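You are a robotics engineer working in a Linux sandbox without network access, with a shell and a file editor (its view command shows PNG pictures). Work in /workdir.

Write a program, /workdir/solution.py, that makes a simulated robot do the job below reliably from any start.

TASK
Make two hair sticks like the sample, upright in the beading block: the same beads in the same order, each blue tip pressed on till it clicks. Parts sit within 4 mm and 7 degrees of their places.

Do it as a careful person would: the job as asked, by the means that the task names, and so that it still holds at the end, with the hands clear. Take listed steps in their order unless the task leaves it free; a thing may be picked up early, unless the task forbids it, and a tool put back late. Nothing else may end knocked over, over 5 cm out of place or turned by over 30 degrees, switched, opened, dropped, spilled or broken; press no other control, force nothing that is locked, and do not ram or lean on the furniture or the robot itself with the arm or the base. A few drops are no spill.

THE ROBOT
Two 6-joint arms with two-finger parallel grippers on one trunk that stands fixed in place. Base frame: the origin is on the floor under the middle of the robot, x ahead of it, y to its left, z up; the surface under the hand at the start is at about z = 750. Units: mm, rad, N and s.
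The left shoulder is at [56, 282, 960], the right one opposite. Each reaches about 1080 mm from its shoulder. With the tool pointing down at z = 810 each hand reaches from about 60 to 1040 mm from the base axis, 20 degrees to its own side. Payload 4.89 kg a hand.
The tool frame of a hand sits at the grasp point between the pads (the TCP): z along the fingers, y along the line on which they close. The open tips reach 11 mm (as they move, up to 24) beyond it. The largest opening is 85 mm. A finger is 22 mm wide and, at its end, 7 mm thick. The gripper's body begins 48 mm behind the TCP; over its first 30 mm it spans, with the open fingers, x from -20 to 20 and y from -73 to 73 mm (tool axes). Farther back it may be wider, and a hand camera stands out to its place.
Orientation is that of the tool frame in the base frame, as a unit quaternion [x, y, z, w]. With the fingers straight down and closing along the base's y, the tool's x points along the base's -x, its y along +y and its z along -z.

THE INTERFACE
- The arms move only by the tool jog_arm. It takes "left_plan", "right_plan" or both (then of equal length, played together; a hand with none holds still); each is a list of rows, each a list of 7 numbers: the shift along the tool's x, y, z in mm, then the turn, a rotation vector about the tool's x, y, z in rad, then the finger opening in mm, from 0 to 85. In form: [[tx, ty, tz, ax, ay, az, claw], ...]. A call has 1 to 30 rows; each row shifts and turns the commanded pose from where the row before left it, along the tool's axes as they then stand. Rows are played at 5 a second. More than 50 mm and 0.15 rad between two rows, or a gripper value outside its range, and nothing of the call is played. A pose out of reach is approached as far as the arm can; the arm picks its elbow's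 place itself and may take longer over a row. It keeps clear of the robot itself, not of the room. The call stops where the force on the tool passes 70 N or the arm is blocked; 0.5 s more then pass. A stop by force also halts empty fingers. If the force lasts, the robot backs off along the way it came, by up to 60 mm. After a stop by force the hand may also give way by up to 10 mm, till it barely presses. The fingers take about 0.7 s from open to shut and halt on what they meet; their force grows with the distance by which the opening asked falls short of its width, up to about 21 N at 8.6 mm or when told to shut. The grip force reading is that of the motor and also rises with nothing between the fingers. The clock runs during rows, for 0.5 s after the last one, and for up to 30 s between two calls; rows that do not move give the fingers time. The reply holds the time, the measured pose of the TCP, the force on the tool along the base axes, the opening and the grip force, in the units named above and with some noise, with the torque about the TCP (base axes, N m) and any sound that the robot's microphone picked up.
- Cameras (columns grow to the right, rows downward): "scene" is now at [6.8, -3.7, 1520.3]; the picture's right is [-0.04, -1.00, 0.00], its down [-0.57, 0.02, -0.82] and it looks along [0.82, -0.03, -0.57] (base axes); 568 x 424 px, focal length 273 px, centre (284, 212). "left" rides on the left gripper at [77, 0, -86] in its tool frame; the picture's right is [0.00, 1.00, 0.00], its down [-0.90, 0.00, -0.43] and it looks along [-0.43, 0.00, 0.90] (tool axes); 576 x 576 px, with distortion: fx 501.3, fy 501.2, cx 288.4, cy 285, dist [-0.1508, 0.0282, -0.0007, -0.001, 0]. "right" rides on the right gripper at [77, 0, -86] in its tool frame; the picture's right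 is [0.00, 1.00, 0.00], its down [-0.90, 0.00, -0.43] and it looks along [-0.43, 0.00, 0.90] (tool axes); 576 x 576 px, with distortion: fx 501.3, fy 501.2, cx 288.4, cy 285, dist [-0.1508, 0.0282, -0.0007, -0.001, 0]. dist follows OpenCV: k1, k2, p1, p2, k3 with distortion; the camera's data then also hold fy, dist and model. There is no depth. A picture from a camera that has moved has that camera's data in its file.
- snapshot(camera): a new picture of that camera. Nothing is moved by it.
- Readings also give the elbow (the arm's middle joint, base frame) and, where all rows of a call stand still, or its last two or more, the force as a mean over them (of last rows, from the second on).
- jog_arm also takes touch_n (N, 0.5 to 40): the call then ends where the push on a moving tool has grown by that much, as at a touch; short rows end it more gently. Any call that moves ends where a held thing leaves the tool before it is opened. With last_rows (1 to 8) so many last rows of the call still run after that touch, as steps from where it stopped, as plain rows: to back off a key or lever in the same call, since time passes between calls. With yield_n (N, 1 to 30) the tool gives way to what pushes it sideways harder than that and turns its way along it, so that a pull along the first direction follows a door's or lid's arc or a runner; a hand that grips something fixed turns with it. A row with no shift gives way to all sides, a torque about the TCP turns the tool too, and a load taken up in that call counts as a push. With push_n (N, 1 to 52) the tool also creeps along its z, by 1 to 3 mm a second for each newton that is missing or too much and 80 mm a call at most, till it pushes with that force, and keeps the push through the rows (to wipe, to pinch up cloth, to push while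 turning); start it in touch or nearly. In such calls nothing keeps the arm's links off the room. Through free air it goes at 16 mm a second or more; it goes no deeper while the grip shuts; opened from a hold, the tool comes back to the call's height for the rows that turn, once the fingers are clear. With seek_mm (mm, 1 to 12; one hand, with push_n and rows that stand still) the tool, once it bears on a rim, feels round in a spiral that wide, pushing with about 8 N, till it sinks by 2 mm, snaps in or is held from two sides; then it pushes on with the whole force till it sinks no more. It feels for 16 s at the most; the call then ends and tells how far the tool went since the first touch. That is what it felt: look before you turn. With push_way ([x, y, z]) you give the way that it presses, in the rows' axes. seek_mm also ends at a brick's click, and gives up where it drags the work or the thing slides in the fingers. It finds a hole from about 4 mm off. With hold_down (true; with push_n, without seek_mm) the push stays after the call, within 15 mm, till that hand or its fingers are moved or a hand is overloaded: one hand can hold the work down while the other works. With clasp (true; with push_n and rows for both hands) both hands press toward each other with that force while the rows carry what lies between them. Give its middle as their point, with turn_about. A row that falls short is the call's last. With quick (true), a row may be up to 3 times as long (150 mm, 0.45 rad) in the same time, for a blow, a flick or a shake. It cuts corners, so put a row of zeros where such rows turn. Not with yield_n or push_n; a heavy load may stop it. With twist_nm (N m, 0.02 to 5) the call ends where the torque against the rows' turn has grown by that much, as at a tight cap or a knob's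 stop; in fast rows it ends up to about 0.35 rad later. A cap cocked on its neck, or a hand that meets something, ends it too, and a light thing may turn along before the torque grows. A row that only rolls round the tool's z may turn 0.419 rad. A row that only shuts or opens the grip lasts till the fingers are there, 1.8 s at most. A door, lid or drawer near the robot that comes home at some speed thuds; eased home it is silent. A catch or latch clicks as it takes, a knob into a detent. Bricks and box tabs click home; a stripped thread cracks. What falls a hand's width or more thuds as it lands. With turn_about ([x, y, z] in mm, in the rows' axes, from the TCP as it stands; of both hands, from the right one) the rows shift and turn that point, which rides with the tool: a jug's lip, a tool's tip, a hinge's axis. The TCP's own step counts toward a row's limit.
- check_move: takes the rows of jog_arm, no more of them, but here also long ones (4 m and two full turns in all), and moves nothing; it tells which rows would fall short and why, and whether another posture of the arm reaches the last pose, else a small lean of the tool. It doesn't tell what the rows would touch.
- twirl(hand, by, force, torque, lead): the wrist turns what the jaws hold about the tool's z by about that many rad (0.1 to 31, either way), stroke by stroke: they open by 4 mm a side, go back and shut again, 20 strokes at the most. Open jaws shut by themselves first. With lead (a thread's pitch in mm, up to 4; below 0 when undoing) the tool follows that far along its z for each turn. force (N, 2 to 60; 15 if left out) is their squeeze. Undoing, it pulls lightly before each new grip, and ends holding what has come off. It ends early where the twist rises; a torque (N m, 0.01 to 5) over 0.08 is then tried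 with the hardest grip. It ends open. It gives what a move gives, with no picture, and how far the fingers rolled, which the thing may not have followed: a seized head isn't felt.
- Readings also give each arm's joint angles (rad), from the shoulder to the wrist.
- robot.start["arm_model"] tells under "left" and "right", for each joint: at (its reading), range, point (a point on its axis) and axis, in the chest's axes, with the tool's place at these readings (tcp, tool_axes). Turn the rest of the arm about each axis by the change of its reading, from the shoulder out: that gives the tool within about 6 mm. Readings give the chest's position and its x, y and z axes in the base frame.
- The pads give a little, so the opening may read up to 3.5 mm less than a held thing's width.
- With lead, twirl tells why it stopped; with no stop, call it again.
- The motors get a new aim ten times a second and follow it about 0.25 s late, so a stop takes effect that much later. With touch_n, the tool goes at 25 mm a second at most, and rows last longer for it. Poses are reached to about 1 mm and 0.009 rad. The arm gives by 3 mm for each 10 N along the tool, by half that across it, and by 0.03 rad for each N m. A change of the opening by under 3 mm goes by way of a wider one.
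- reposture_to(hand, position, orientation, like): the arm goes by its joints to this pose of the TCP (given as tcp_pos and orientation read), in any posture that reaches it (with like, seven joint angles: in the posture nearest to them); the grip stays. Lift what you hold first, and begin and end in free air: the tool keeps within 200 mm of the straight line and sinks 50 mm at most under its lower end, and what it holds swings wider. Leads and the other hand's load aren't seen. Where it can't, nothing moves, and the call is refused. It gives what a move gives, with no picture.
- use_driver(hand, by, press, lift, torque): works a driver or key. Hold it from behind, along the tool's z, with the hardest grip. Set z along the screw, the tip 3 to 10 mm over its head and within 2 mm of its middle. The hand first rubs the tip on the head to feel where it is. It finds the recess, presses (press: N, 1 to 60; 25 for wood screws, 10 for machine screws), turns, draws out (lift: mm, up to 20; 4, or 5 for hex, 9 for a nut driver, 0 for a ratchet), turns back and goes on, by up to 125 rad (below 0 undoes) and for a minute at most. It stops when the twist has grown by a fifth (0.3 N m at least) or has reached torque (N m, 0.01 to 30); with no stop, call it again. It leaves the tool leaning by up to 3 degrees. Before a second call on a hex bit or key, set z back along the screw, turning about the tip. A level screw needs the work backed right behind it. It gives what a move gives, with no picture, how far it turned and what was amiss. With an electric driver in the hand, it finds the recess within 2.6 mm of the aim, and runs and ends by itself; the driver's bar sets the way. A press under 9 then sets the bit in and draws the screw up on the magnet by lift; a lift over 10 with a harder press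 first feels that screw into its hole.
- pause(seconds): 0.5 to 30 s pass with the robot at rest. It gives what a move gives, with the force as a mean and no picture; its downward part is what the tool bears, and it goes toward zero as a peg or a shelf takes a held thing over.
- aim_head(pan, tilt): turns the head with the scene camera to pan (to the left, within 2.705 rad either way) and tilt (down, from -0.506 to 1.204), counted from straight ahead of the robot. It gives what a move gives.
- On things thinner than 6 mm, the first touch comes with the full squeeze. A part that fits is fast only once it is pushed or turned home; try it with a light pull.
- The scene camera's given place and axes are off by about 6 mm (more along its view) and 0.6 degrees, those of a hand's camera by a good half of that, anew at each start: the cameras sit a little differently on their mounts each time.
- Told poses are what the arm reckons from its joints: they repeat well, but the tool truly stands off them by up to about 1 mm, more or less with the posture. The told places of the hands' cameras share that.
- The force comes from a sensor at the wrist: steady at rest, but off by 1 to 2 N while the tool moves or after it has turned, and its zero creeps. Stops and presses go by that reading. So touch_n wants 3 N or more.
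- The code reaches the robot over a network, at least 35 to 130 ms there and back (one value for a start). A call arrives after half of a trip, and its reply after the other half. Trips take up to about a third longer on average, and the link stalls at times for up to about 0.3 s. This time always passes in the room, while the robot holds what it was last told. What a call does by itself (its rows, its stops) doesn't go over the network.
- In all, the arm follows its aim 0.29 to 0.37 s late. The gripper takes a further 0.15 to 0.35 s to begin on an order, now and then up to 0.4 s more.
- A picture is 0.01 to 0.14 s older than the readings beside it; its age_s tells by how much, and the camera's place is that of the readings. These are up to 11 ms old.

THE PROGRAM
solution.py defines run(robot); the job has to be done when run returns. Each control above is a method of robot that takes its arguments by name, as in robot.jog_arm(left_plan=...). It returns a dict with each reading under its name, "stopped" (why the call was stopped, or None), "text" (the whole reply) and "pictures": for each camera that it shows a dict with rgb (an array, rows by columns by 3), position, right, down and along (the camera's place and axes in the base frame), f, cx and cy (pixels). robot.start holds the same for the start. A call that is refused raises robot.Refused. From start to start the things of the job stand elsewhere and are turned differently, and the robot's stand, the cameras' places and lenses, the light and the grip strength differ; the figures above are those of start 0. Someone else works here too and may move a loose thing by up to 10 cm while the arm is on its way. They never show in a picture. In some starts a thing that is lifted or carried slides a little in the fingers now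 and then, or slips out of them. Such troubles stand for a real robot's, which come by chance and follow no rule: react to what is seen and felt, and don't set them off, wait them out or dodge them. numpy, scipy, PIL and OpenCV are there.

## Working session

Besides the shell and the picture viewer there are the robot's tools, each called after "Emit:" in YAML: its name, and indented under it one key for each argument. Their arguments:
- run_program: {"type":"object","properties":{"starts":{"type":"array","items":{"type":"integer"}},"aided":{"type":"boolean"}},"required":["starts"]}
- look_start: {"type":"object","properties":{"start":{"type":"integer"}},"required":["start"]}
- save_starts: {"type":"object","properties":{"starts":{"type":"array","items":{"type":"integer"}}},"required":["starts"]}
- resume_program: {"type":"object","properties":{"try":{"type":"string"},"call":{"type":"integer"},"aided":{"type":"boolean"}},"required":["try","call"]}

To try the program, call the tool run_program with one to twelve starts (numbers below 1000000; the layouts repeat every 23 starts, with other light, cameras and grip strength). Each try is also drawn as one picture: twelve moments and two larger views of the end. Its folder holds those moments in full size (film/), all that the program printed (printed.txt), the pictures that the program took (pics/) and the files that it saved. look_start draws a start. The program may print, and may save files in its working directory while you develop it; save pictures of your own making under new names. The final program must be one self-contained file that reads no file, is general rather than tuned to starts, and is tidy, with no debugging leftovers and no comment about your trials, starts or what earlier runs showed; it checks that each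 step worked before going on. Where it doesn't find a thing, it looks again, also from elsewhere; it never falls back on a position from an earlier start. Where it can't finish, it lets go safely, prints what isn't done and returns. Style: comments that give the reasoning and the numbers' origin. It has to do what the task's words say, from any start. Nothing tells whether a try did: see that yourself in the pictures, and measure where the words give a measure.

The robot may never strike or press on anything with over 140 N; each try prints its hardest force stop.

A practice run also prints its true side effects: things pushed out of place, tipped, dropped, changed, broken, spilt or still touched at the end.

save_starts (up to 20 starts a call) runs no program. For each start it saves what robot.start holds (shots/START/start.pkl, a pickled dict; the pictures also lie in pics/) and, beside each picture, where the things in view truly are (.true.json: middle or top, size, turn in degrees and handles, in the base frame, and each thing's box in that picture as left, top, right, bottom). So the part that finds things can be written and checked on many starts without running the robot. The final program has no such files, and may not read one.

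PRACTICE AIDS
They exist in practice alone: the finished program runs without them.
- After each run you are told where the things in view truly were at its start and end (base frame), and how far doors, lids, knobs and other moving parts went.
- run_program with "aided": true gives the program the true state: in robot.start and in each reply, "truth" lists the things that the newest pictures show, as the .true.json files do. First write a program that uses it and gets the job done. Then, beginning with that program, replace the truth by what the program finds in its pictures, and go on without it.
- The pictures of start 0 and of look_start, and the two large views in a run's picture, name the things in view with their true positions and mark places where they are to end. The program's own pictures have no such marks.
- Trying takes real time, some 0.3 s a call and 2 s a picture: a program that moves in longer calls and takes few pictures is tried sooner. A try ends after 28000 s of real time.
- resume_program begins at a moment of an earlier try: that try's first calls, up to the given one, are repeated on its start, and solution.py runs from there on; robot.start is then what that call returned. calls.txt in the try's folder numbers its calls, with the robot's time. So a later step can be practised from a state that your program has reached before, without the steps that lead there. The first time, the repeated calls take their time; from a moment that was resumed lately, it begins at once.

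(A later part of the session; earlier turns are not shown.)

```bash
cd /workdir && cat src/e_parts.py src/f_terrain.py
```

```text
# ---------------------------------------------------------------------------
# Beads, tips and sticks: their shapes, and fitting these to pictures
# ---------------------------------------------------------------------------
@dataclass(eq=False)
class Kind:
    """A kind of part: a body of revolution in one colour."""
    name: str
    colour: np.ndarray
    profile: np.ndarray  # (height above the centre, radius)
    bored_ends: tuple = ()  # 1 is the upper end, -1 the lower
    dots: np.ndarray = None  # the colour of the dots round its waist
    grip: float = 0.0  # the height at which it is widest, and is held

    @property
    def radius(self):
        return self.profile[:, 1].max()

    @property
    def length(self):
        return np.ptp(self.profile[:, 0])

    def extent(self, axes, directions):
        """How far the body reaches from its centre in some directions."""
        along = dot(directions, axes)
        sideways = np.sqrt(np.maximum(dot(directions, directions) - along ** 2, 0))
        return (np.stack([along, sideways], -1) @ self.profile.T).max(-1)


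def bead(name, colour, dots, width, length):
    """Every bead is a barrel whose flat faces are three quarters as wide as its waist."""
    level = np.linspace(-1, 1, 9)
    return Kind(name, colour, np.c_[level * length / 2, (1 - level ** 2 / 4) * width / 2], (1, -1), dots)


BEADS = [bead("red bead", RED, YELLOW, 20, 14), bead("white bead", WHITE, BLUE, 24, 10),
         bead("green bead", GREEN, WHITE, 18, 15), bead("yellow bead", YELLOW, RED, 15, 12)]
TIP = Kind("blue tip", BLUE, np.array([(-9.5, 5.7), (-6.5, 6.6), (-2.9, 7.0), (1.0, 6.6), (3.8, 5.7),
                                       (6.7, 4.1), (9.5, 1.3)]), (-1,), grip=-2.5)
STICK = Kind("stick", BROWN, np.array([(0, 1.3), (12, 2.6), (36, 4.2), (94, 4.2), (97, 6.6), (109.9, 6.6),
                                       (110, 2.5), (169, 2.5)]) - (STICK_LENGTH / 2, 0), grip=20.0)
# Three convex pieces of a stick, which fix its place lengthwise.
POINT = Kind("point", BROWN, np.array([(-3, 1.3), (3, 1.95)]))
COLLAR = Kind("collar", BROWN, np.array([(-8, 4.2), (-5, 6.6), (7, 6.6), (8, 6.0)]))
PIN_END = Kind("pin", BRASS, np.array([(-4, 2.5), (2.4, 2.5), (4, 1.3)]))
BORE_RIMS = [(4.1, 0.0, 0.25), (2.85, 1.2, 0.5)]  # the countersink's edges: radius, depth, weight in a fit


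@dataclass(eq=False)
class Part:
    """A thing's pose. The axis runs toward the end that is to be on top; a bead's runs either way."""
    kind: Kind
    centre: np.ndarray
    axis: np.ndarray
    clarity: float = 0.0  # see match
    credit: float = 0.0  # see judged

    @property
    def promise(self):
        return self.clarity * self.credit

    @property
    def genuine(self):
        """In close pictures true parts have a clarity of 1.5 to 4."""
        return self.clarity > 1.15 and self.credit > 0.3

    def overlaps(self, other):
        return self.kind is other.kind and norm((self.centre - other.centre)[:2]) < 13

    def at(self, height):
        """The point on the axis that far above the centre."""
        return self.centre + np.multiply.outer(height, self.axis)

    @property
    def surface(self):
        """Points all over the part."""
        heights = np.linspace(-0.5, 0.5, int(self.kind.length / 2.5) + 1) * self.kind.length
        radii = np.interp(heights, *self.kind.profile.T)
        return circle(self.at(heights), self.axis, radii[:, None, None], 16).reshape(-1, 3)

    @property
    def bottom(self):
        return self.centre[2] - self.kind.extent(self.axis, -UP)

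    @property
    def top(self):
        return self.centre[2] + self.kind.extent(self.axis, UP)


def outline(kind, view, centres, axes):
    """A part's silhouette for a stack of poses, as closed curves with the part on their left."""
    distance = norm(centres - view.place)
    sight = (centres - view.place) / distance[:, None]
    lengthwise = across(axes + 1e-6, sight)
    plane = np.stack([lengthwise, np.cross(lengthwise, sight)], 1)
    normals, rays = (heading(np.linspace(0, 2 * np.pi, count))[:, :2] for count in (33, 37))
    # The tangent planes pass through the camera, so they lean toward it.
    tangents = kind.extent(axes[:, None], normals @ plane - (sight * kind.radius / distance[:, None])[:, None])
    reach = (tangents[:, None] / np.maximum(rays @ normals.T, 1e-3)).min(-1)
    return centres[:, None] + reach[..., None] * (rays @ plane)


def match(kind, views, centres, axes, width):
    """How well poses of a part explain the pictures, seen `width` mm to each side of its edges."""
    if kind is STICK:
        return (0.75 * match_stick(views, centres + STICK_LENGTH / 2 * axes, axes, width, STICK_LENGTH, [])
                + 0.25 * match(POINT, views, centres - (STICK_LENGTH - POINT.length) / 2 * axes, axes, width))
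    total = 0
    for view in views:
        pixels = max(width * view.scale(centres[0]), 0.8)
        edge = Edge(view, outline(kind, view, centres, axes), pixels)
        total += edge.mean(edge.strength + 2 * edge.step(kind.colour))
        toward = unit(view.place - centres)
        end = np.sign(dot(axes, toward))
        open_to_view = np.isin(end, kind.bored_ends) * np.clip(2 * abs(dot(axes, toward)) - 0.6, 0, 1)
        for radius, depth, weight in BORE_RIMS:
            rim = circle(centres + (end * (kind.length / 2 - depth))[:, None] * axes, axes, radius, 16)
            edge = Edge(view, rim, pixels)
            total += weight * open_to_view * edge.mean(edge.strength - 0.7)  # a missing bore counts against
        if kind.dots is not None:
            waist = circle(centres, axes, kind.radius, 48)
            facing = np.clip(2 * dot(unit(waist - centres[:, None]), toward[:, None]) - 0.7, 0, 1)
            on_dot = sample(view.soft(0.7 * view.scale(centres[0]), kind.dots), view.project(waist))
            total += 12 * (facing * on_dot).mean(-1)
    return total / len(views)


def uppermost(beads):
    """The kind of the last thing on a pin, and how far its centre lies under the pin's end."""
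    last = beads[-1] if beads else COLLAR
    return last, STICK_LENGTH - COLLAR_END - sum(kind.length for kind in beads) + last.length / 2


def match_stick(views, ends, axes, width, length, beads):
    """As match, for the last `length` mm of a stick whose pin ends at `ends`."""
    last, depth = uppermost(beads)
    total = (match(PIN_END, views, ends - PIN_END.length / 2 * axes, axes, width)
             + match(last, views, ends - depth * axes, axes, max(width, 0.6 * bool(beads))) / 2)  # beads have play
    depths = np.linspace(2, length - 1, 24)
    radii = np.interp(STICK_LENGTH / 2 - depths, *STICK.profile.T)[:, None]
    spine = ends[:, None] - depths[:, None] * axes[:, None]
    for view, side in itertools.product(views, (1, -1)):
        aside = side * unit(np.cross(axes, ends - view.place))[:, None]
        edge = Edge(view, spine + radii * aside, max(width * view.scale(ends[0]), 0.8))
        step = np.where(depths[1:] < STICK_LENGTH - COLLAR_END, edge.step(BRASS), edge.step(BROWN))
        total += edge.mean(edge.strength + side * step) / (2 * len(views))
    return total / 2.5


def refine(part, views, width, shift, swing, rounds=6, expected=None):
    """Improve a pose that may be off by about `shift` mm and `swing` rad.

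    What the pictures leave open is settled by the expected pose, if there is one.
    """
    first = across(np.array([0.8, 0.59, 0.11]), part.axis)
    sideways = np.array([first, np.cross(part.axis, first)])

    def score(trials):
        centres, axes = trials[:, :3], unit(part.axis + trials[:, 3:] @ sideways)
        fits = match(part.kind, views, centres, axes, width)
        if expected is not None:
            fits -= 0.06 * (np.log1p((norm(centres - expected.centre) / 1.5) ** 2)
                            + np.log1p((norm(axes - expected.axis) / 0.08) ** 2))
        return fits

    best, clarity = climb(score, [*part.centre, 0, 0], [*np.broadcast_to(shift, 3), swing, swing], rounds, 100)
    return Part(part.kind, best[:3], unit(part.axis + best[3:] @ sideways), clarity)


def judged(part, views):
    """The part with its credit: how clearly its colour fills its outline and ends there.

    True parts get 0.4 to 1, painted look-alikes about 0.
    """
    values = []
    for view in views:
        if part.kind is STICK:  # judged by its pin, since its wood is much like the table's
            colour, hubs = BRASS, part.at(np.linspace(COLLAR_END + 8, STICK_LENGTH - 3, 30) - STICK_LENGTH / 2)
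            spokes = np.outer([1, -1] * 15, PIN_END.radius * unit(np.cross(part.axis, part.centre - view.place)))
        else:
            colour, hubs = part.kind.colour, part.centre
            spokes = outline(part.kind, view, part.centre[None], part.axis[None])[0] - hubs
        inside = np.concatenate([hubs + 0.6 * spokes, hubs + 0.75 * spokes])
        outside = hubs + spokes + 1.6 * unit(spokes)
        if view.shows(inside).mean() > 0.7 and view.shows(outside).mean() > 0.3:
            inner, outer = (sample(view.soft(0.7, colour), view.project(points[view.shows(points)]))
                            for points in (inside, outside))
            values.append(np.percentile(inner, 25) - np.percentile(outer, 65))
    boost = 2 if part.kind.colour is WHITE else 1  # the grey board is itself half white
    return replace(part, credit=boost * float(np.median(values or [0])))


def fit_part(kind, views, near, thorough=True):
    """The pose of a part that lies within a few mm of a place, however it is turned."""
    rank = np.arange(300) + 0.5  # directions spread evenly along a spiral; a bead needs only the upper half
    rise = 1 - rank / (150 if kind is TIP else 300)
    axes = heading(2.4 * rank) * np.sqrt(1 - rise ** 2)[:, None] + rise[:, None] * UP
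    scores = match(kind, views, np.tile(near, (len(axes), 1)), axes, 1.0)
    if not thorough:
        return judged(refine(Part(kind, near, axes[np.argmax(scores)]), views, 0.9, 1.0, 0.15, 4), views)
    starts = [UP, axes[np.argmax(scores - 100 * (abs(rise) > 0.08))]]  # standing and lying are likeliest
    for _ in range(3):
        closeness = axes @ np.transpose(starts)
        tried = (closeness if kind is TIP else abs(closeness)).max(1) > np.cos(30 * DEG)
        starts.append(axes[np.argmax(scores - 100 * tried)])
    fits = [refine(refine(Part(kind, near, axis), views, 0.9, (0.8, 0.8, 1.8), 0.1, 4), views, 0.4, 0.25, 0.08, 4)
            for axis in starts]
    return judged(refine(max(fits, key=lambda fit: fit.clarity), views, 0.35, 0.15, 0.03), views)


def fit_held(expected, views):
    """The pose of a part in the fingers, in the tool frame. It may have slid from where it was."""
    views = [view.from_tool() for view in views]
    swing = 3 / expected.kind.length
    starts = [expected] + [replace(expected, centre=expected.centre + (x, 0, z))
                           for x, z in ((4, 4), (-4, -4), (4, -4), (-4, 4))]
    rough = [refine(start, views, 1.0, (1.5, 0.4, 1.5), swing, 5, expected) for start in starts]
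    fits = [refine(start, views, 0.35, 0.4, swing / 3, 9, expected)
            for start in (expected, max(rough, key=lambda fit: fit.clarity))]
    return judged(max(fits, key=lambda fit: fit.clarity), views)


def fit_pin(views, hole, beads):
    """The end of the pin that stands in a hole, and the last thing on it, as parts."""
    pivot = hole - 5 * UP  # the stick rocks about the hole's narrow mouth
    expected = end = at_height(hole, PIN_Z)
    for width, spread in ((1.0, 1.5), (0.35, 0.35)):
        def score(ends):
            bare = PIN_Z - STACK_Z - sum(kind.length for kind in beads)
            return (match_stick(views, ends, unit(ends - pivot), width, bare, beads)
                    - 0.04 * np.log1p((norm(ends - expected) / 1.5) ** 2))
        end, clarity = climb(score, end, [spread] * 3, 6)
    axis = unit(end - pivot)
    last, depth = uppermost(beads)
    return Part(PIN_END, end - PIN_END.length / 2 * axis, axis, clarity), judged(Part(last, end - depth * axis, axis), views)


# ---------------------------------------------------------------------------
# Finding things in pictures
# ---------------------------------------------------------------------------
def patches(view, colour):
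    """Convex outlines of patches of a colour, for strict and for lax ideas of that colour."""
    alike = view.soft(0.7, colour) * view.unhidden
    for threshold in np.arange(0.3, 0.96, 0.06):
        mask = (alike > threshold).astype(np.uint8)
        for contour in cv2.findContours(mask, cv2.RETR_LIST, cv2.CHAIN_APPROX_SIMPLE)[0]:
            if cv2.contourArea(contour, oriented=True) < -40:  # neither a speck nor a hole's edge
                yield cv2.convexHull(contour)


def blobs(kind, view, z):
    """Pixels of compact patches that have a kind's colour and, at the level z, its size."""
    found = []
    for hull in patches(view, kind.colour):
        moments = cv2.moments(hull)
        pixel = np.array([moments["m10"], moments["m01"]]) / moments["m00"]
        radius = kind.radius * view.scale(view.on_plane(pixel, z))
        size = moments["m00"] / (np.pi * radius ** 2)
        if 0.5 < size < 1.9 and cv2.minEnclosingCircle(hull)[1] < 1.75 * radius:
            found.append((abs(size - 1.05), pixel, radius))
    kept = []
    for _, pixel, radius in sorted(found, key=lambda blob: blob[0]):
        if all(norm(pixel - other) > radius for other in kept):
            kept.append(pixel)
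    return kept


def triangulate(views, pixels):
    """The point nearest to the rays of a pixel in each view."""
    rays = [unit(view.on_plane(pixel, 0) - view.place) for view, pixel in zip(views, pixels)]
    squares = [np.eye(3) - np.outer(ray, ray) for ray in rays]
    return np.linalg.solve(sum(squares), sum(square @ view.place for square, view in zip(squares, views)))


def sightings(kind, views, low, high):
    """Places between two levels where patches of a kind's colour line up in two pictures or more."""
    middle = (low + high) / 2
    seen = [(view, pixel) for view in views for pixel in blobs(kind, view, low)]
    found = []
    for (view_a, a), (view_b, b) in itertools.combinations(seen, 2):
        if view_a is not view_b and norm(view_a.on_plane(a, middle) - view_b.on_plane(b, middle)) < (high - low) / 2:
            place = triangulate([view_a, view_b], [a, b])
            agree = {view: pixel for view, pixel in seen if norm(view.project(place) - pixel) < 3 * view.scale(place)}
            if len(agree) > 1:
                found.append((len(agree), triangulate(agree, agree.values())))
    kept = []
    for _, place in sorted(found, key=lambda sighting: -sighting[0]):
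        if low < place[2] < high and all(norm((place - other)[:2]) > kind.radius for other in kept):
            kept.append(place)
    return kept


def lying_sticks(views):
    """Sticks, found by their brass pins."""
    pin = STICK_LENGTH - COLLAR_END
    sticks, tried = [], []
    for view in views:
        for hull in patches(view, BRASS):
            corners = view.on_plane(hull[:, 0], BOARD_Z + 10)
            middle, sides, angle = cv2.minAreaRect(corners[:, :2].astype(np.float32))
            middle = at_height(middle, BOARD_Z + 10)
            showing = [v for v in views if v.shows(corners).all()]
            if (abs(max(sides) - pin) > 12 or min(sides) > 9 or len(showing) < 2
                    or any(norm(middle - other) < 12 for other in tried)):
                continue
            tried.append(middle)
            along = heading(np.radians(angle + 90 * (sides[1] > sides[0])))
            way, rise = grid((1, -1), np.arange(-16, 30, 2))
            axes = np.outer(way, along)
            centres = middle + np.outer(rise, unit(view.place - middle)) - COLLAR_END / 2 * axes
            best = np.argmax(match(STICK, showing, centres, axes, 1.5))
            rough = refine(Part(STICK, centres[best], axes[best]), showing, 1.2, 1.5, 0.04, 8)
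            sticks.append(judged(refine(rough, showing, 0.45, 0.4, 0.008, 8), showing))
    return sticks


def loose_parts(kind, views, jig, thorough):
    """Whatever may be a part of a kind, lying on the table or on the jig."""
    if kind is STICK:
        return lying_sticks(views)
    parts = []
    for place in sightings(kind, views, TABLE_Z - 6, BLOCK_Z + 22):
        showing = [view for view in views if view.shows(place)]
        if showing and jig.headroom(place, 6) < 26:
            parts.append(fit_part(kind, showing, place, thorough))
    return parts


def read_stick(views, place):
    """The tip of an upright beaded stick near a place, and the beads under it from the bottom up."""
    spots = [spot for spot in sightings(TIP, views, place[2] - 25, place[2] + 25) if norm(spot - place) < 30]
    if not spots:
        raise Setback(f"no blue tip is seen near {place.round()}")
    tip = Part(TIP, spots[0], UP)
    tip = refine(refine(tip, views, 0.9, 1.5, 0.05), views, 0.4, 0.3, 0.04)
    beads, level = [], tip.at(-TIP.length / 2)
    while True:
        alike = {kind: [] for kind in BEADS}
        for kind, view in itertools.product(BEADS, views):
            waist = circle(level - 0.5 * kind.length * UP, UP, kind.radius, 48)
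            waist = waist[(waist - level) @ across(view.place - level, UP) > 0.6 * kind.radius]
            band = np.concatenate([waist - 2.5 * UP, waist, waist + 2.5 * UP])
            alike[kind].append(np.median(likeness(kind.colour, view.colours(band))))
        kind = max(BEADS, key=lambda kind: np.mean(alike[kind]))
        if np.mean(alike[kind]) < 0.25 or level[2] - kind.length < STACK_Z - 5:
            return tip, beads
        beads.insert(0, kind)
        level = level - kind.length * UP


# ---------------------------------------------------------------------------
# What the arms must keep clear of
# ---------------------------------------------------------------------------
def widen(heights, radius):
    return cv2.dilate(heights, cv2.getStructuringElement(cv2.MORPH_ELLIPSE, (2 * radius + 1,) * 2))


class Terrain:
    """The height of everything within the arms' reach, on a 1 mm grid.

    With heights alone, the way straight up from a free pose is always free.
    """
    CORNER = np.array([200.0, -800.0])
    SHAPE = (1100, 1600)

    def __init__(self, heights):
        self.heights = np.broadcast_to(heights, self.SHAPE).astype(np.float32, order="C")
        self.widened = {}

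    def add(self, corners, top, radius=0.0):
        """Raise the ground to `top` within `radius` of the convex hull of some points."""
        mask = np.zeros(self.SHAPE, np.uint8)
        cells = np.round(np.atleast_2d(corners)[:, :2] - self.CORNER)[:, ::-1].astype(np.int32)
        hull = cv2.convexHull(np.ascontiguousarray(cells))
        cv2.fillConvexPoly(mask, hull, 1)
        if radius:
            cv2.polylines(mask, [np.repeat(hull, 2, 0)], True, 1, int(round(2 * radius)))
        self.heights = np.maximum(self.heights, mask * np.float32(top))
        self.widened.clear()

    def scatter(self, points, radius):
        """Raise the ground to each of many points, `radius` round it."""
        spots = np.zeros(self.SHAPE, np.float32)
        np.maximum.at(spots, self.cells(points), points[:, 2])
        self.heights = np.maximum(self.heights, widen(spots, radius))
        self.widened.clear()

    def cells(self, points):
        index = np.clip(np.rint(points[..., :2] - self.CORNER).astype(int), 0, np.array(self.SHAPE) - 1)
        return index[..., 0], index[..., 1]

    def headroom(self, points, margin):
        """How far points lie above all that is within `margin` of them sideways."""
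        if margin not in self.widened:
            self.widened[margin] = widen(self.heights, margin)
        return points[..., 2] - self.widened[margin][self.cells(points)]


def relief(views, ground, top):
    """Points on whatever stands on the ground, by matching pictures taken side by side.

    Each picture is laid flat on the table. A point above the table then lies
    differently in each, by a shift and a scale that tell its height. It counts where
    that height fits far better than the bare ground does, and its neighbours agree.
    """
    middle = np.mean([view.on_plane(view.middle, TABLE_Z) for view in views], 0)
    cell = 2 / views[0].scale(middle)
    levels = np.r_[TABLE_Z, BOARD_Z, np.arange(TABLE_Z - 2 * cell, top, 2 * cell)]
    corner = middle - (160 * cell, 160 * cell, 0)
    on_table = corner + cell * np.stack([*np.meshgrid(range(320), range(320)), np.zeros((320, 320))], -1)
    # Local contrast on a log scale does not depend on the exposure. Hidden pixels are NaN.
    flats = [np.where(view.shows(on_table)[..., None],
                      np.log((view.colours(on_table, 1) + 20) / (view.colours(on_table, 5) + 20)), np.nan)
             for view in views]
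    patch = np.ones((3, 3), np.uint8)
    clouds = []
    for view, own in zip(views, flats):
        slope = (view.place - on_table) / (view.place[2] - TABLE_Z)
        costs = np.zeros((len(levels), 320, 320), np.float32)
        for (k, z), (other, theirs) in itertools.product(enumerate(levels), zip(views, flats)):
            if other is not view:
                t, u = ((z - TABLE_Z) / (v.place[2] - TABLE_Z) for v in (view, other))
                shift = (t * (view.place - corner) - u * (other.place - corner))[:2] / cell
                moved = cv2.warpAffine(theirs, np.c_[(1 - t) * np.eye(2), shift] / (1 - u), (320, 320),
                                       flags=cv2.INTER_LINEAR | cv2.WARP_INVERSE_MAP, borderValue=np.nan)
                costs[k] += blur(cv2.transform(abs(moved - own), np.ones((1, 3)) / 3), 1.5) / (len(views) - 1)
        bare = np.min([cost + (ground.headroom(on_table + (z - TABLE_Z) * slope, 1) > 0.5)
                       for z, cost in zip(levels, costs) if z <= BOARD_Z], 0)
        costs = np.nan_to_num(costs, nan=1.0)
        height = levels[costs.argmin(0)]
        sure = cv2.erode((costs.min(0) < 0.55 * bare - 0.003).astype(np.uint8), patch) > 0
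        sure &= cv2.morphologyEx(height, cv2.MORPH_GRADIENT, patch) < 5 * cell
        clouds.append((on_table + (height - TABLE_Z)[..., None] * slope)[sure])
    confirmed = [cloud[KDTree(np.concatenate(clouds[:n] + clouds[n + 1:])).query(cloud)[0] < 2.5 * cell]
                 for n, cloud in enumerate(clouds)]
    points = np.concatenate(confirmed)
    return points[ground.headroom(points, 4 if cell < 1.2 else 10) > 3 * cell]  # matching fattens all edges
```

```bash
cd /workdir && cat src/g_arm.py src/h_plan.py
```

```text
# ---------------------------------------------------------------------------
# The arms
# ---------------------------------------------------------------------------
# Link lengths, from robot.start["arm_model"].
UPPER_ARM, FOREARM, WRIST_OFFSET, WRIST_LINK, HAND_LENGTH = 425.0, 392.0, 134.0, 100.0, 242.0
STRETCH_LIMIT = UPPER_ARM + FOREARM - 8  # leaves the elbow bent by 16 degrees
ROLL_LIMIT = 3.0  # the last joint ends at 3.054
ROW_TURN = 0.13  # a row may turn by 0.15


@dataclass
class Posture:
    """How an arm stands for a stack of tool poses."""
    reachable: np.ndarray
    stretch: np.ndarray  # distance from the shoulder to the first wrist joint
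    roll: np.ndarray  # angle of the last joint
    balls: np.ndarray  # centres of balls that enclose the arm, from the fingers to the elbow

    # The forearm's housing reaches some 85 mm past the first wrist joint.
    RADII = np.array([55, 80, 30, 60, 65, 65, 90, 65, 65, 65, 80])
    BEYOND_HAND = slice(5, 9)


class Arm:
    """One arm with its hand and camera."""

    def __init__(self, robot, name):
        self.robot, self.name = robot, name
        self.side = 1 if name == "left" else -1
        self.shoulder = np.add(robot.start["chest position"], robot.start["arm_model"][name]["point"][0])
        self.other = None
        self.mount = np.zeros(6)  # see View.set_mount
        self.balance = np.ones(3)  # gains that take out the camera's colour cast
        self.held = None  # the Part in the fingers, in the tool frame
        self.read(robot.start)
        self.aim = self.position, self.axes  # rows count from the commanded pose
        self.claw = min(self.gap, OPEN)

    def read(self, reply):
        self.reply = reply
        self.position = np.array(reply[self.name + "_tcp_pos"], float)
        self.axes = Rotation.from_quat(reply[self.name + "_orientation"]).as_matrix()
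        self.force = np.array(reply[self.name + "_ft_force"], float)
        self.gap = reply[self.name + "_finger_gap"]
        self.roll = reply[self.name + "_joint angles"][-1]

    def look(self):
        picture = self.robot.snapshot(camera=self.name)["pictures"][self.name]
        return View(picture, self)

    # Kinematics and clearance, for stacks of poses.

    def wrist(self, positions, pointing):
        """The wrist's centre, the normal of the arm's plane and the wrist link's direction."""
        centre = positions - HAND_LENGTH * pointing
        out = centre - self.shoulder
        aside = np.arcsin(np.minimum(WRIST_OFFSET / norm(out[..., :2]), 1))
        normal = heading(np.arctan2(out[..., 1], out[..., 0]) + self.side * aside + np.pi / 2)
        return centre, normal, np.cross(across(pointing, normal), normal)

    def posture(self, positions, axes):
        x, z = axes[..., 0], axes[..., 2]
        centre, normal, link = self.wrist(positions, z)
        inner = centre - WRIST_LINK * link
        outer = inner + self.side * WRIST_OFFSET * normal
        stretch = norm(outer - self.shoulder)
        line = unit(outer - self.shoulder)
        along = (stretch ** 2 + UPPER_ARM ** 2 - FOREARM ** 2) / (2 * stretch)
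        rise = np.sqrt(np.maximum(UPPER_ARM ** 2 - along ** 2, 0))
        elbow = self.shoulder + along[..., None] * line + rise[..., None] * across(UP, line)
        roll = np.arctan2(self.side * dot(np.cross(link, x), z), -dot(link, x))
        # The wrist is singular where the tool points along the plane's normal.
        reachable = ((stretch < STRETCH_LIMIT) & (stretch > 220) & (abs(roll) < ROLL_LIMIT)
                     & (abs(dot(z, normal)) < np.cos(20 * DEG)))
        balls = [positions - 15 * z, positions - 70 * z, positions + 82 * x - 97 * z, positions - 160 * z,
                 centre, inner] + [outer + t * (elbow - outer) for t in (0, 0.25, 0.5, 0.75, 1)]
        return Posture(reachable, stretch, roll, np.stack(balls, -2))

    def rolled(self, positions, pointing, roll):
        """The tool axes that go with a direction of the fingers and an angle of the last joint."""
        link = self.wrist(positions, pointing)[2]
        roll = np.asarray(roll)[..., None]
        x = self.side * np.sin(roll) * np.cross(pointing, link) - np.cos(roll) * link
        return np.stack([x, np.cross(pointing, x), pointing], -1)

    def can_stand(self, terrain, positions, axes, gap, margin=12, fingertips=True, alone=True):
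        """Which poses the arm reaches with `margin` mm to spare; if `alone`, once the other has parked."""
        posture = self.posture(positions, axes)
        others = self.other.posture(*(self.other.parking if alone else self.other.aim)).balls
        apart = norm(posture.balls[:, :, None] - others) - Posture.RADII[:, None] - Posture.RADII
        good = posture.reachable & (apart.min((1, 2)) > margin)
        tips, rest = hand_boxes(gap)
        hand = box_points(rest, 16)
        if fingertips:
            hand = np.concatenate([hand, box_points(tips, 12)] + ([self.held.surface[::5]] if self.held else []))
        dip, round_about = grid(np.array([25, 50, 70, 88]) * DEG, np.arange(0, 360, 24) * DEG)
        underside = heading(round_about) * np.cos(dip)[:, None] - UP * np.sin(dip)[:, None]
        links = Posture.BEYOND_HAND
        for some in np.array_split(np.flatnonzero(good), good.sum() // 300 + 1):  # bounds the memory
            arm = posture.balls[some, links, None] + Posture.RADII[links, None, None] * underside
            room = np.minimum(terrain.headroom(placed(hand, positions[some], axes[some]), margin).min(1),
                              terrain.headroom(arm, 12).min((1, 2)))
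            good[some] = room > margin / 2
        return good

    # Moving.

    def play(self, poses, **options):
        """Move through poses, one to a row. Returns why the arm stopped early, or None."""
        for first in range(0, len(poses), 30):
            rows = []
            position, axes = self.aim
            for to_position, to_axes in poses[first:first + 30]:
                row = [*(axes.T @ (to_position - position)), *rotvec(axes.T @ to_axes), self.claw]
                rows.append([float(value) for value in row])
                position, axes = to_position, to_axes
            self.read(self.robot.jog_arm(**{self.name + "_plan": rows}, **options))
            if self.reply["stopped"]:
                self.aim = self.position, self.axes
                return self.reply["stopped"]
            self.aim = position, axes
        return None

    def line(self, position, axes=None, step=20.0, **options):
        """Move straight to a pose, `step` mm to a row. Returns as play does."""
        start, start_axes = self.aim
        swing = np.zeros(3) if axes is None else rotvec(start_axes.T @ axes)
        rows = int(max(norm(position - start) / step, norm(swing) / ROW_TURN)) + 1
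        return self.play([(start + (position - start) * t, start_axes @ turn(swing * t))
                          for t in np.arange(1, rows + 1) / rows], **options)

    def settle(self, rows=1):
        """Stand still, so that the lagging arm arrives and a picture fits its readings."""
        self.play([self.aim] * rows)

    def set_claw(self, opening):
        self.claw = float(opening)
        self.settle(2)

    def sweep(self, corners, spacing):
        """Poses along straight legs between corners (position, finger direction, roll).

        The last joint's angle is interpolated rather than the orientation, so
        the wrist takes the way round that stays within its range.
        """
        legs = []
        for (p0, z0, roll0), (p1, z1, roll1) in zip(corners, corners[1:]):
            # Moving sideways swings the arm, and the tool with it: 1 rad in 350 mm at the most.
            swing = abs(roll1 - roll0) + 1.3 * np.arccos(np.clip(z0 @ z1, -1, 1)) + norm(p1 - p0) / 350
            rows = int(max(norm(p1 - p0) / spacing, swing / ROW_TURN)) + 1
            t = np.arange(1, rows + 1)[:, None] / rows
            positions = p0 + (p1 - p0) * t
            legs.append((positions, self.rolled(positions, unit(z0 + (z1 - z0) * t),
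                                                roll0 + (roll1 - roll0) * t[:, 0])))
        return np.concatenate([p for p, _ in legs]), np.concatenate([a for _, a in legs])

    def ways(self, position, axes):
        """Ways to a pose as lists of corners, the short and low ones first."""
        ends = [(p, a[:, 2], float(self.posture(p, a).roll)) for p, a in (self.aim, (position, axes))]
        ways = [ends]
        levels = np.arange(min(ends[0][0][2], position[2]), 1100, 45)
        for level, back, back_at_end, rise in itertools.product(levels, (0, 70, 160), (0, 70, 160), (0, 1)):
            # Drawing back toward the shoulder gains reach, and room to turn the hand in.
            sides = []
            for (p, z, roll), pull in zip(ends, (back, back_at_end)):
                high = at_height(p, max(level, p[2]))
                sides.append([(high if rise else p, z, roll),
                              (high + pull * across(self.shoulder - p, UP), z, roll)])
            ways.append([ends[0], *sides[0], *sides[1][::-1], ends[1]])
        ways = [[b for a, b in zip([None] + way, way) if a is None or norm(b[0] - a[0]) > 0 or b[1] is not a[1]]
                for way in ways]
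        return sorted(ways, key=lambda way: sum(norm(b[0] - a[0]) for a, b in zip(way, way[1:])))

    def travel(self, terrain, position, axes, claw=None):
        """Go to a pose through free air."""
        gap = self.gap if claw is None else max(self.gap, claw)
        for corners in self.ways(position, axes):
            positions, turns = self.sweep(corners, 12)
            # Both ends may lie close to things; the way between them keeps its distance.
            between = np.minimum(norm(positions - self.aim[0]), norm(positions - position)) > 30
            rising = (norm((positions - self.aim[0])[:, :2]) < 0.5) & (positions[:, 2] > self.aim[0][2])
            unproven = ~(rising & (abs(turns - self.aim[1]).max((1, 2)) < 0.01))
            if self.posture(positions, turns).reachable.all() and all(
                    self.can_stand(terrain, positions[some], turns[some], gap, margin, alone=False).all()
                    for some, margin in ((unproven & between, 12), (unproven & ~between, 3))):
                break
        else:
            raise Setback(f"the {self.name} arm has no free way to {position.round()}")
        if claw is not None:
            self.claw = float(claw)
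        poses = list(zip(*self.sweep(corners, 30)))
        stopped = self.play(poses + poses[-1:])  # a still row lets the lagging arm arrive
        if stopped or norm(self.position - position) > 4:
            self.aim = self.position, self.axes
            raise Setback(f"the {self.name} arm did not arrive: {stopped or 'it fell short'}")
        if claw is not None and abs(self.gap - claw) > 1.5:
            self.settle(3)

    @property
    def parking(self):
        """A pose in front of the shoulder, high above the table and out of the other arm's way."""
        position = self.shoulder + (400, 0, 130)
        return position, self.rolled(position, unit([0.3, 0, -1]), np.clip(self.roll, -2.8, 2.8))

    @property
    def parked(self):
        return norm(self.position - self.parking[0]) < 5

    def outlooks(self, terrain, target, distance, axes, spread=0.0):
        """Of a stack of tool axes, those with which the camera can face a target, and the tool's positions.

        With a spread each has three positions, that far round the line of sight.
        """
        ring = heading(np.array([30, 150, 270]) * DEG) * spread if spread else np.zeros((1, 3))
        positions = placed(-CAMERA_PLACE - (distance * UP - ring) @ CAMERA_AXES, target, axes)
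        for k in range(len(ring)):
            good = self.can_stand(terrain, positions[:, k], axes, OPEN)
            positions, axes = positions[good], axes[good]
        return positions, axes

    def viewpoint(self, terrain, target, distance, spread, wanted=-UP):
        """Where best to take three pictures of a target, looking along `wanted`: (cost, positions, axes)."""
        facing, lean = grid(np.arange(0, 360, 10) * DEG, np.arange(-54, 67, 8) * DEG)
        positions, axes = self.outlooks(terrain, target, distance, tool_axes(heading(facing), lean), spread)
        if not len(axes):
            return np.inf, None, None
        cameras = positions + (axes @ CAMERA_PLACE)[:, None]
        sight = target + unit(cameras - target)[:, :, None] * np.arange(28, distance, 4.0)[:, None]
        blocked = (terrain.headroom(sight, 12).min(2) < 0).sum(1)
        cost = (4 * np.arccos(np.clip(axes @ CAMERA_AXES[2] @ wanted, -1, 1)) ** 2 + blocked
                + self.effort(positions[:, 0], axes))
        best = np.argmin(cost)
        return cost[best], positions[best], axes[best]

    def effort(self, positions, axes):
        """A small cost for poses that need a long roll of the wrist, or lie near the joints' limits."""
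        posture = self.posture(positions, axes)
        return (0.1 * abs(posture.roll - self.roll) + np.maximum(abs(posture.roll) - 2.6, 0)
                + np.maximum(posture.stretch - 740, 0) / 120)


# ---------------------------------------------------------------------------
# Choosing how to hold a thing, and how to put it in place
# ---------------------------------------------------------------------------
@dataclass
class Station:
    """A hole of the block, with what stands in it."""
    hole: np.ndarray
    built: list = field(default_factory=list)  # kinds, from the stick up

    @property
    def beads(self):
        return [kind for kind in self.built if kind in BEADS]

    @property
    def mouth(self):
        """Where the next thing's lower end begins to go in or on."""
        return at_height(self.hole, PIN_Z if self.built else BLOCK_Z)

    @property
    def depth(self):
        """How far down it goes from there."""
        return PIN_Z - STACK_Z - sum(kind.length for kind in self.beads) if self.built else HOLE_DEPTH


@dataclass
class Grasp:
    arm: Arm
    position: np.ndarray
    axes: np.ndarray
    opening: float
    width: float
    held: Part  # in the tool frame
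    final: bool  # whether the part can go in place as it is then held

    LIFT = 36.0

    @property
    def above(self):
        return self.position + self.LIFT * across(UP, self.axes[:, 1])


@dataclass
class Delivery:
    axes: np.ndarray
    lookouts: np.ndarray  # two tool positions from which the mouth is seen past the fingers
    depth: float  # how far the hand can follow the thing down


def in_tool(part, position, axes):
    return Part(part.kind, (part.centre - position) @ axes, part.axis @ axes)


def righted(axes, held):
    """The tool axes nearest to the given ones that bring a held part upright."""
    axis = axes @ held.axis
    return turn(unit(np.cross(axis, UP)) * np.arccos(np.clip(axis[..., 2:], -1, 1))) @ axes


def over(mouth, axes, held):
    """The tool's position with the held part's lower end at a mouth."""
    return mouth - axes @ held.at(-held.kind.length / 2)


def plan_delivery(arm, terrain, station, held):
    """From which side to bring a held part to a station; None if it cannot be done."""
    lean = np.arctan2(held.axis[0], -held.axis[2])
    closing = heading(np.arange(0, 360, 6) * DEG)
    axes = righted(tool_axes(closing, np.full(len(closing), lean)), held)
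    start = over(station.mouth, axes, held)
    # The flatter the hand lies, the farther it must draw back to see the pin over its fingers.
    back = 0 if held.kind is STICK else 36 + 75 * max(lean - 38 * DEG, 0)
    behind = start + 14 * UP - back * across(axes[..., 2], UP)
    lookouts = np.stack([behind + 30 * closing, behind - 30 * closing], 1)
    gap = 2 * held.kind.radius + 14
    good = np.all([arm.can_stand(terrain, position, axes, gap, 8, fingertips=False)
                   for position in (lookouts[:, 0], lookouts[:, 1], start + 14 * UP, start)], 0)
    depths = np.linspace(0, station.depth + 3, 9)
    free = np.cumprod([arm.can_stand(terrain, start - depth * UP, axes, gap, 8, fingertips=False)
                       for depth in depths[1:]], 0)
    depth = depths[free.sum(0)]
    cost = arm.effort(start + 14 * UP, axes) - depth / 25
    cost[~good | (depth < min(station.depth, 40 if held.kind is STICK else 16))] = np.inf
    best = np.argmin(cost)
    return Delivery(axes[best], lookouts[best], depth[best]) if cost[best] < np.inf else None


def grips(part):
    """Tool axes for gripping a part, and the lean at which each then holds it upright (NaN: by its ends)."""
    round_it = circle(np.zeros(3), part.axis, 1.0, 48)[:-1]
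    if abs(part.axis[2]) < 0.99:  # the two level directions must be among them
        level = unit(np.cross(part.axis, UP))
        round_it = turn(np.outer(np.arange(0, 360, 7.5) * DEG, part.axis)) @ level
    closing = np.concatenate([round_it] + [[part.axis, -part.axis]] * (part.kind is not STICK))
    which, lean = grid(np.flatnonzero(abs(closing[:, 2]) < np.sin(32 * DEG)), np.arange(-46, 47, 4) * DEG)
    axes = tool_axes(closing[which], lean)
    axis = part.axis @ axes
    if part.kind in BEADS:  # either end may be on top
        axis *= np.where(axis[:, 2:] > 0, -1, 1)
    return axes, axis, np.where(abs(axis[:, 1]) > 0.5, np.nan, np.arctan2(axis[:, 0], -axis[:, 2]))


def plan_grasp(arms, terrain, part, station, station_terrain):
    """The best way to take a part, or None. If need be it is one that only serves to set it down anew."""
    kind, spot = part.kind, part.at(part.kind.grip)
    axes, held_axes, upright_lean = grips(part)
    by_ends = np.isnan(upright_lean)
    widths = np.where(by_ends, kind.length, 2 * kind.radius)
    # A stick goes in with the camera under the hand, where it sees the point. At 38 degrees
    # the other way the camera looks right down a bead's bore, and measures its place best.
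    ideal, least, most = np.array((-46, -66, -40) if kind is STICK else (38, 20, 66)) * DEG
    final = (upright_lean > least) & (upright_lean < most)
    base_cost = (np.where(final, 5 * (upright_lean - ideal) ** 2, 4.0) + 1.5 * by_ends + 3 * abs(axes[:, 2, 1])
                 + ~final * (1 + axes[:, 2, 2]))

    # A leaning pad reaches down to a low part with one corner only. Take as much of the pad as there is room for.
    cost, positions, openings = np.full(len(axes), np.inf), np.zeros((len(axes), 3)), np.zeros(len(axes))
    for width, (slack, margin, tightness) in itertools.product(set(widths), ((12, 3, 0), (8, 2, 0.5), (5, 1, 1.5))):
        some = np.flatnonzero(widths == width)
        tips = np.concatenate([box_points(hand_boxes(width + gap)[0], 3) for gap in (0, slack)])
        offsets = placed(tips, np.zeros(3), axes[some]).astype(np.float32)
        for inset, corner in itertools.product((6, 4.5, 3.5, 2.8, 2.2), (0, 0.5, 1)):
            on_pad = np.zeros((len(some), 3)) + (0, 0, finger_reach(width) - inset)
            on_pad[:, 0] = -np.sign(axes[some, 2, 0]) * corner * (PAD_HALF_WIDTH - inset - 0.5)
            tool = np.where(by_ends[some, None], part.centre, spot) - dot(axes[some], on_pad[:, None])
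            price = base_cost[some] + tightness + 8 / inset ** 2 + 0.1 * corner
            better = price < cost[some]
            better[better] = terrain.headroom(offsets[better] + tool[better, None], margin).min(1) > 0.7
            for table, value in ((cost, price), (positions, tool), (openings, np.full(len(some), width + slack))):
                table[some[better]] = value[better]

    options = []
    for arm, opening in itertools.product(arms, set(openings) - {0}):
        some = np.flatnonzero(openings == opening)
        some = some[arm.can_stand(terrain, positions[some], axes[some], opening, 4, fingertips=False)]
        above = positions[some] + Grasp.LIFT * across(UP, axes[some, :, 1])
        some = some[arm.can_stand(terrain, above, axes[some], opening, 3)]
        prices = cost[some] + arm.effort(positions[some], axes[some]) + 0.3 * arm.parked
        options += [(price + extra, arm, k, extra == 0 and final[k])
                    for price, k in zip(prices, some) for extra in (0, 4)]

    deliverable = {}
    for _, arm, k, direct in sorted(options, key=lambda option: option[0]):
        held = replace(in_tool(part, positions[k], axes[k]), axis=held_axes[k])
        key = arm, np.round(upright_lean[k] / (2 * DEG))
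        if direct and key not in deliverable:
            deliverable[key] = plan_delivery(arm, station_terrain, station, held) is not None
        if not direct or deliverable[key]:
            return Grasp(arm, positions[k], axes[k], openings[k], widths[k], held, direct)
    return None


def plan_set_down(arm, terrain, spots):
    """A pose that leaves the held part at one of some free spots, well placed for the next grip."""
    held = arm.held
    facing, lean = grid(np.arange(0, 360, 10) * DEG, np.arange(-46, 47, 2) * DEG)
    axes = tool_axes(heading(facing), lean)
    axis = axes @ held.axis
    tilt = np.arccos(np.clip(abs(axis[:, 2]) if held.kind in BEADS else axis[:, 2], -1, 1)) / DEG
    centre_height = held.kind.extent(axis, -UP)
    fingers = placed(box_points(hand_boxes(arm.gap)[0], 40) - held.centre, np.zeros(3), axes)
    drop = np.maximum(1 - fingers[..., 2].min(1) - centre_height, 0)
    for spot in spots:
        # Standing is best. A lying thing is gripped from its upper end, so that end should face the arm.
        lying = 2.5 + abs(tilt - 90) / 5 - axis @ across(arm.shoulder - spot, UP)
        positions = spot + (centre_height + drop)[:, None] * UP - axes @ held.centre
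        cost = (lying if held.kind is STICK else np.minimum(lying, tilt / 6)) + drop / 1.5 + arm.effort(positions, axes)
        good = (arm.can_stand(terrain, positions, axes, arm.gap + 12, 4, fingertips=False)
                & arm.can_stand(terrain, positions + Grasp.LIFT * UP, axes, arm.gap + 12, 3)
                & (terrain.headroom(placed(held.surface[::5], positions, axes), 8).min(1) > -0.5)
                & (cost < cost.min() + 1.2))
        if good.any():
            best = np.flatnonzero(good)[np.argmin(cost[good])]
            return positions[best], axes[best]
    raise Setback(f"there is no free spot for the {held.kind.name}")
```

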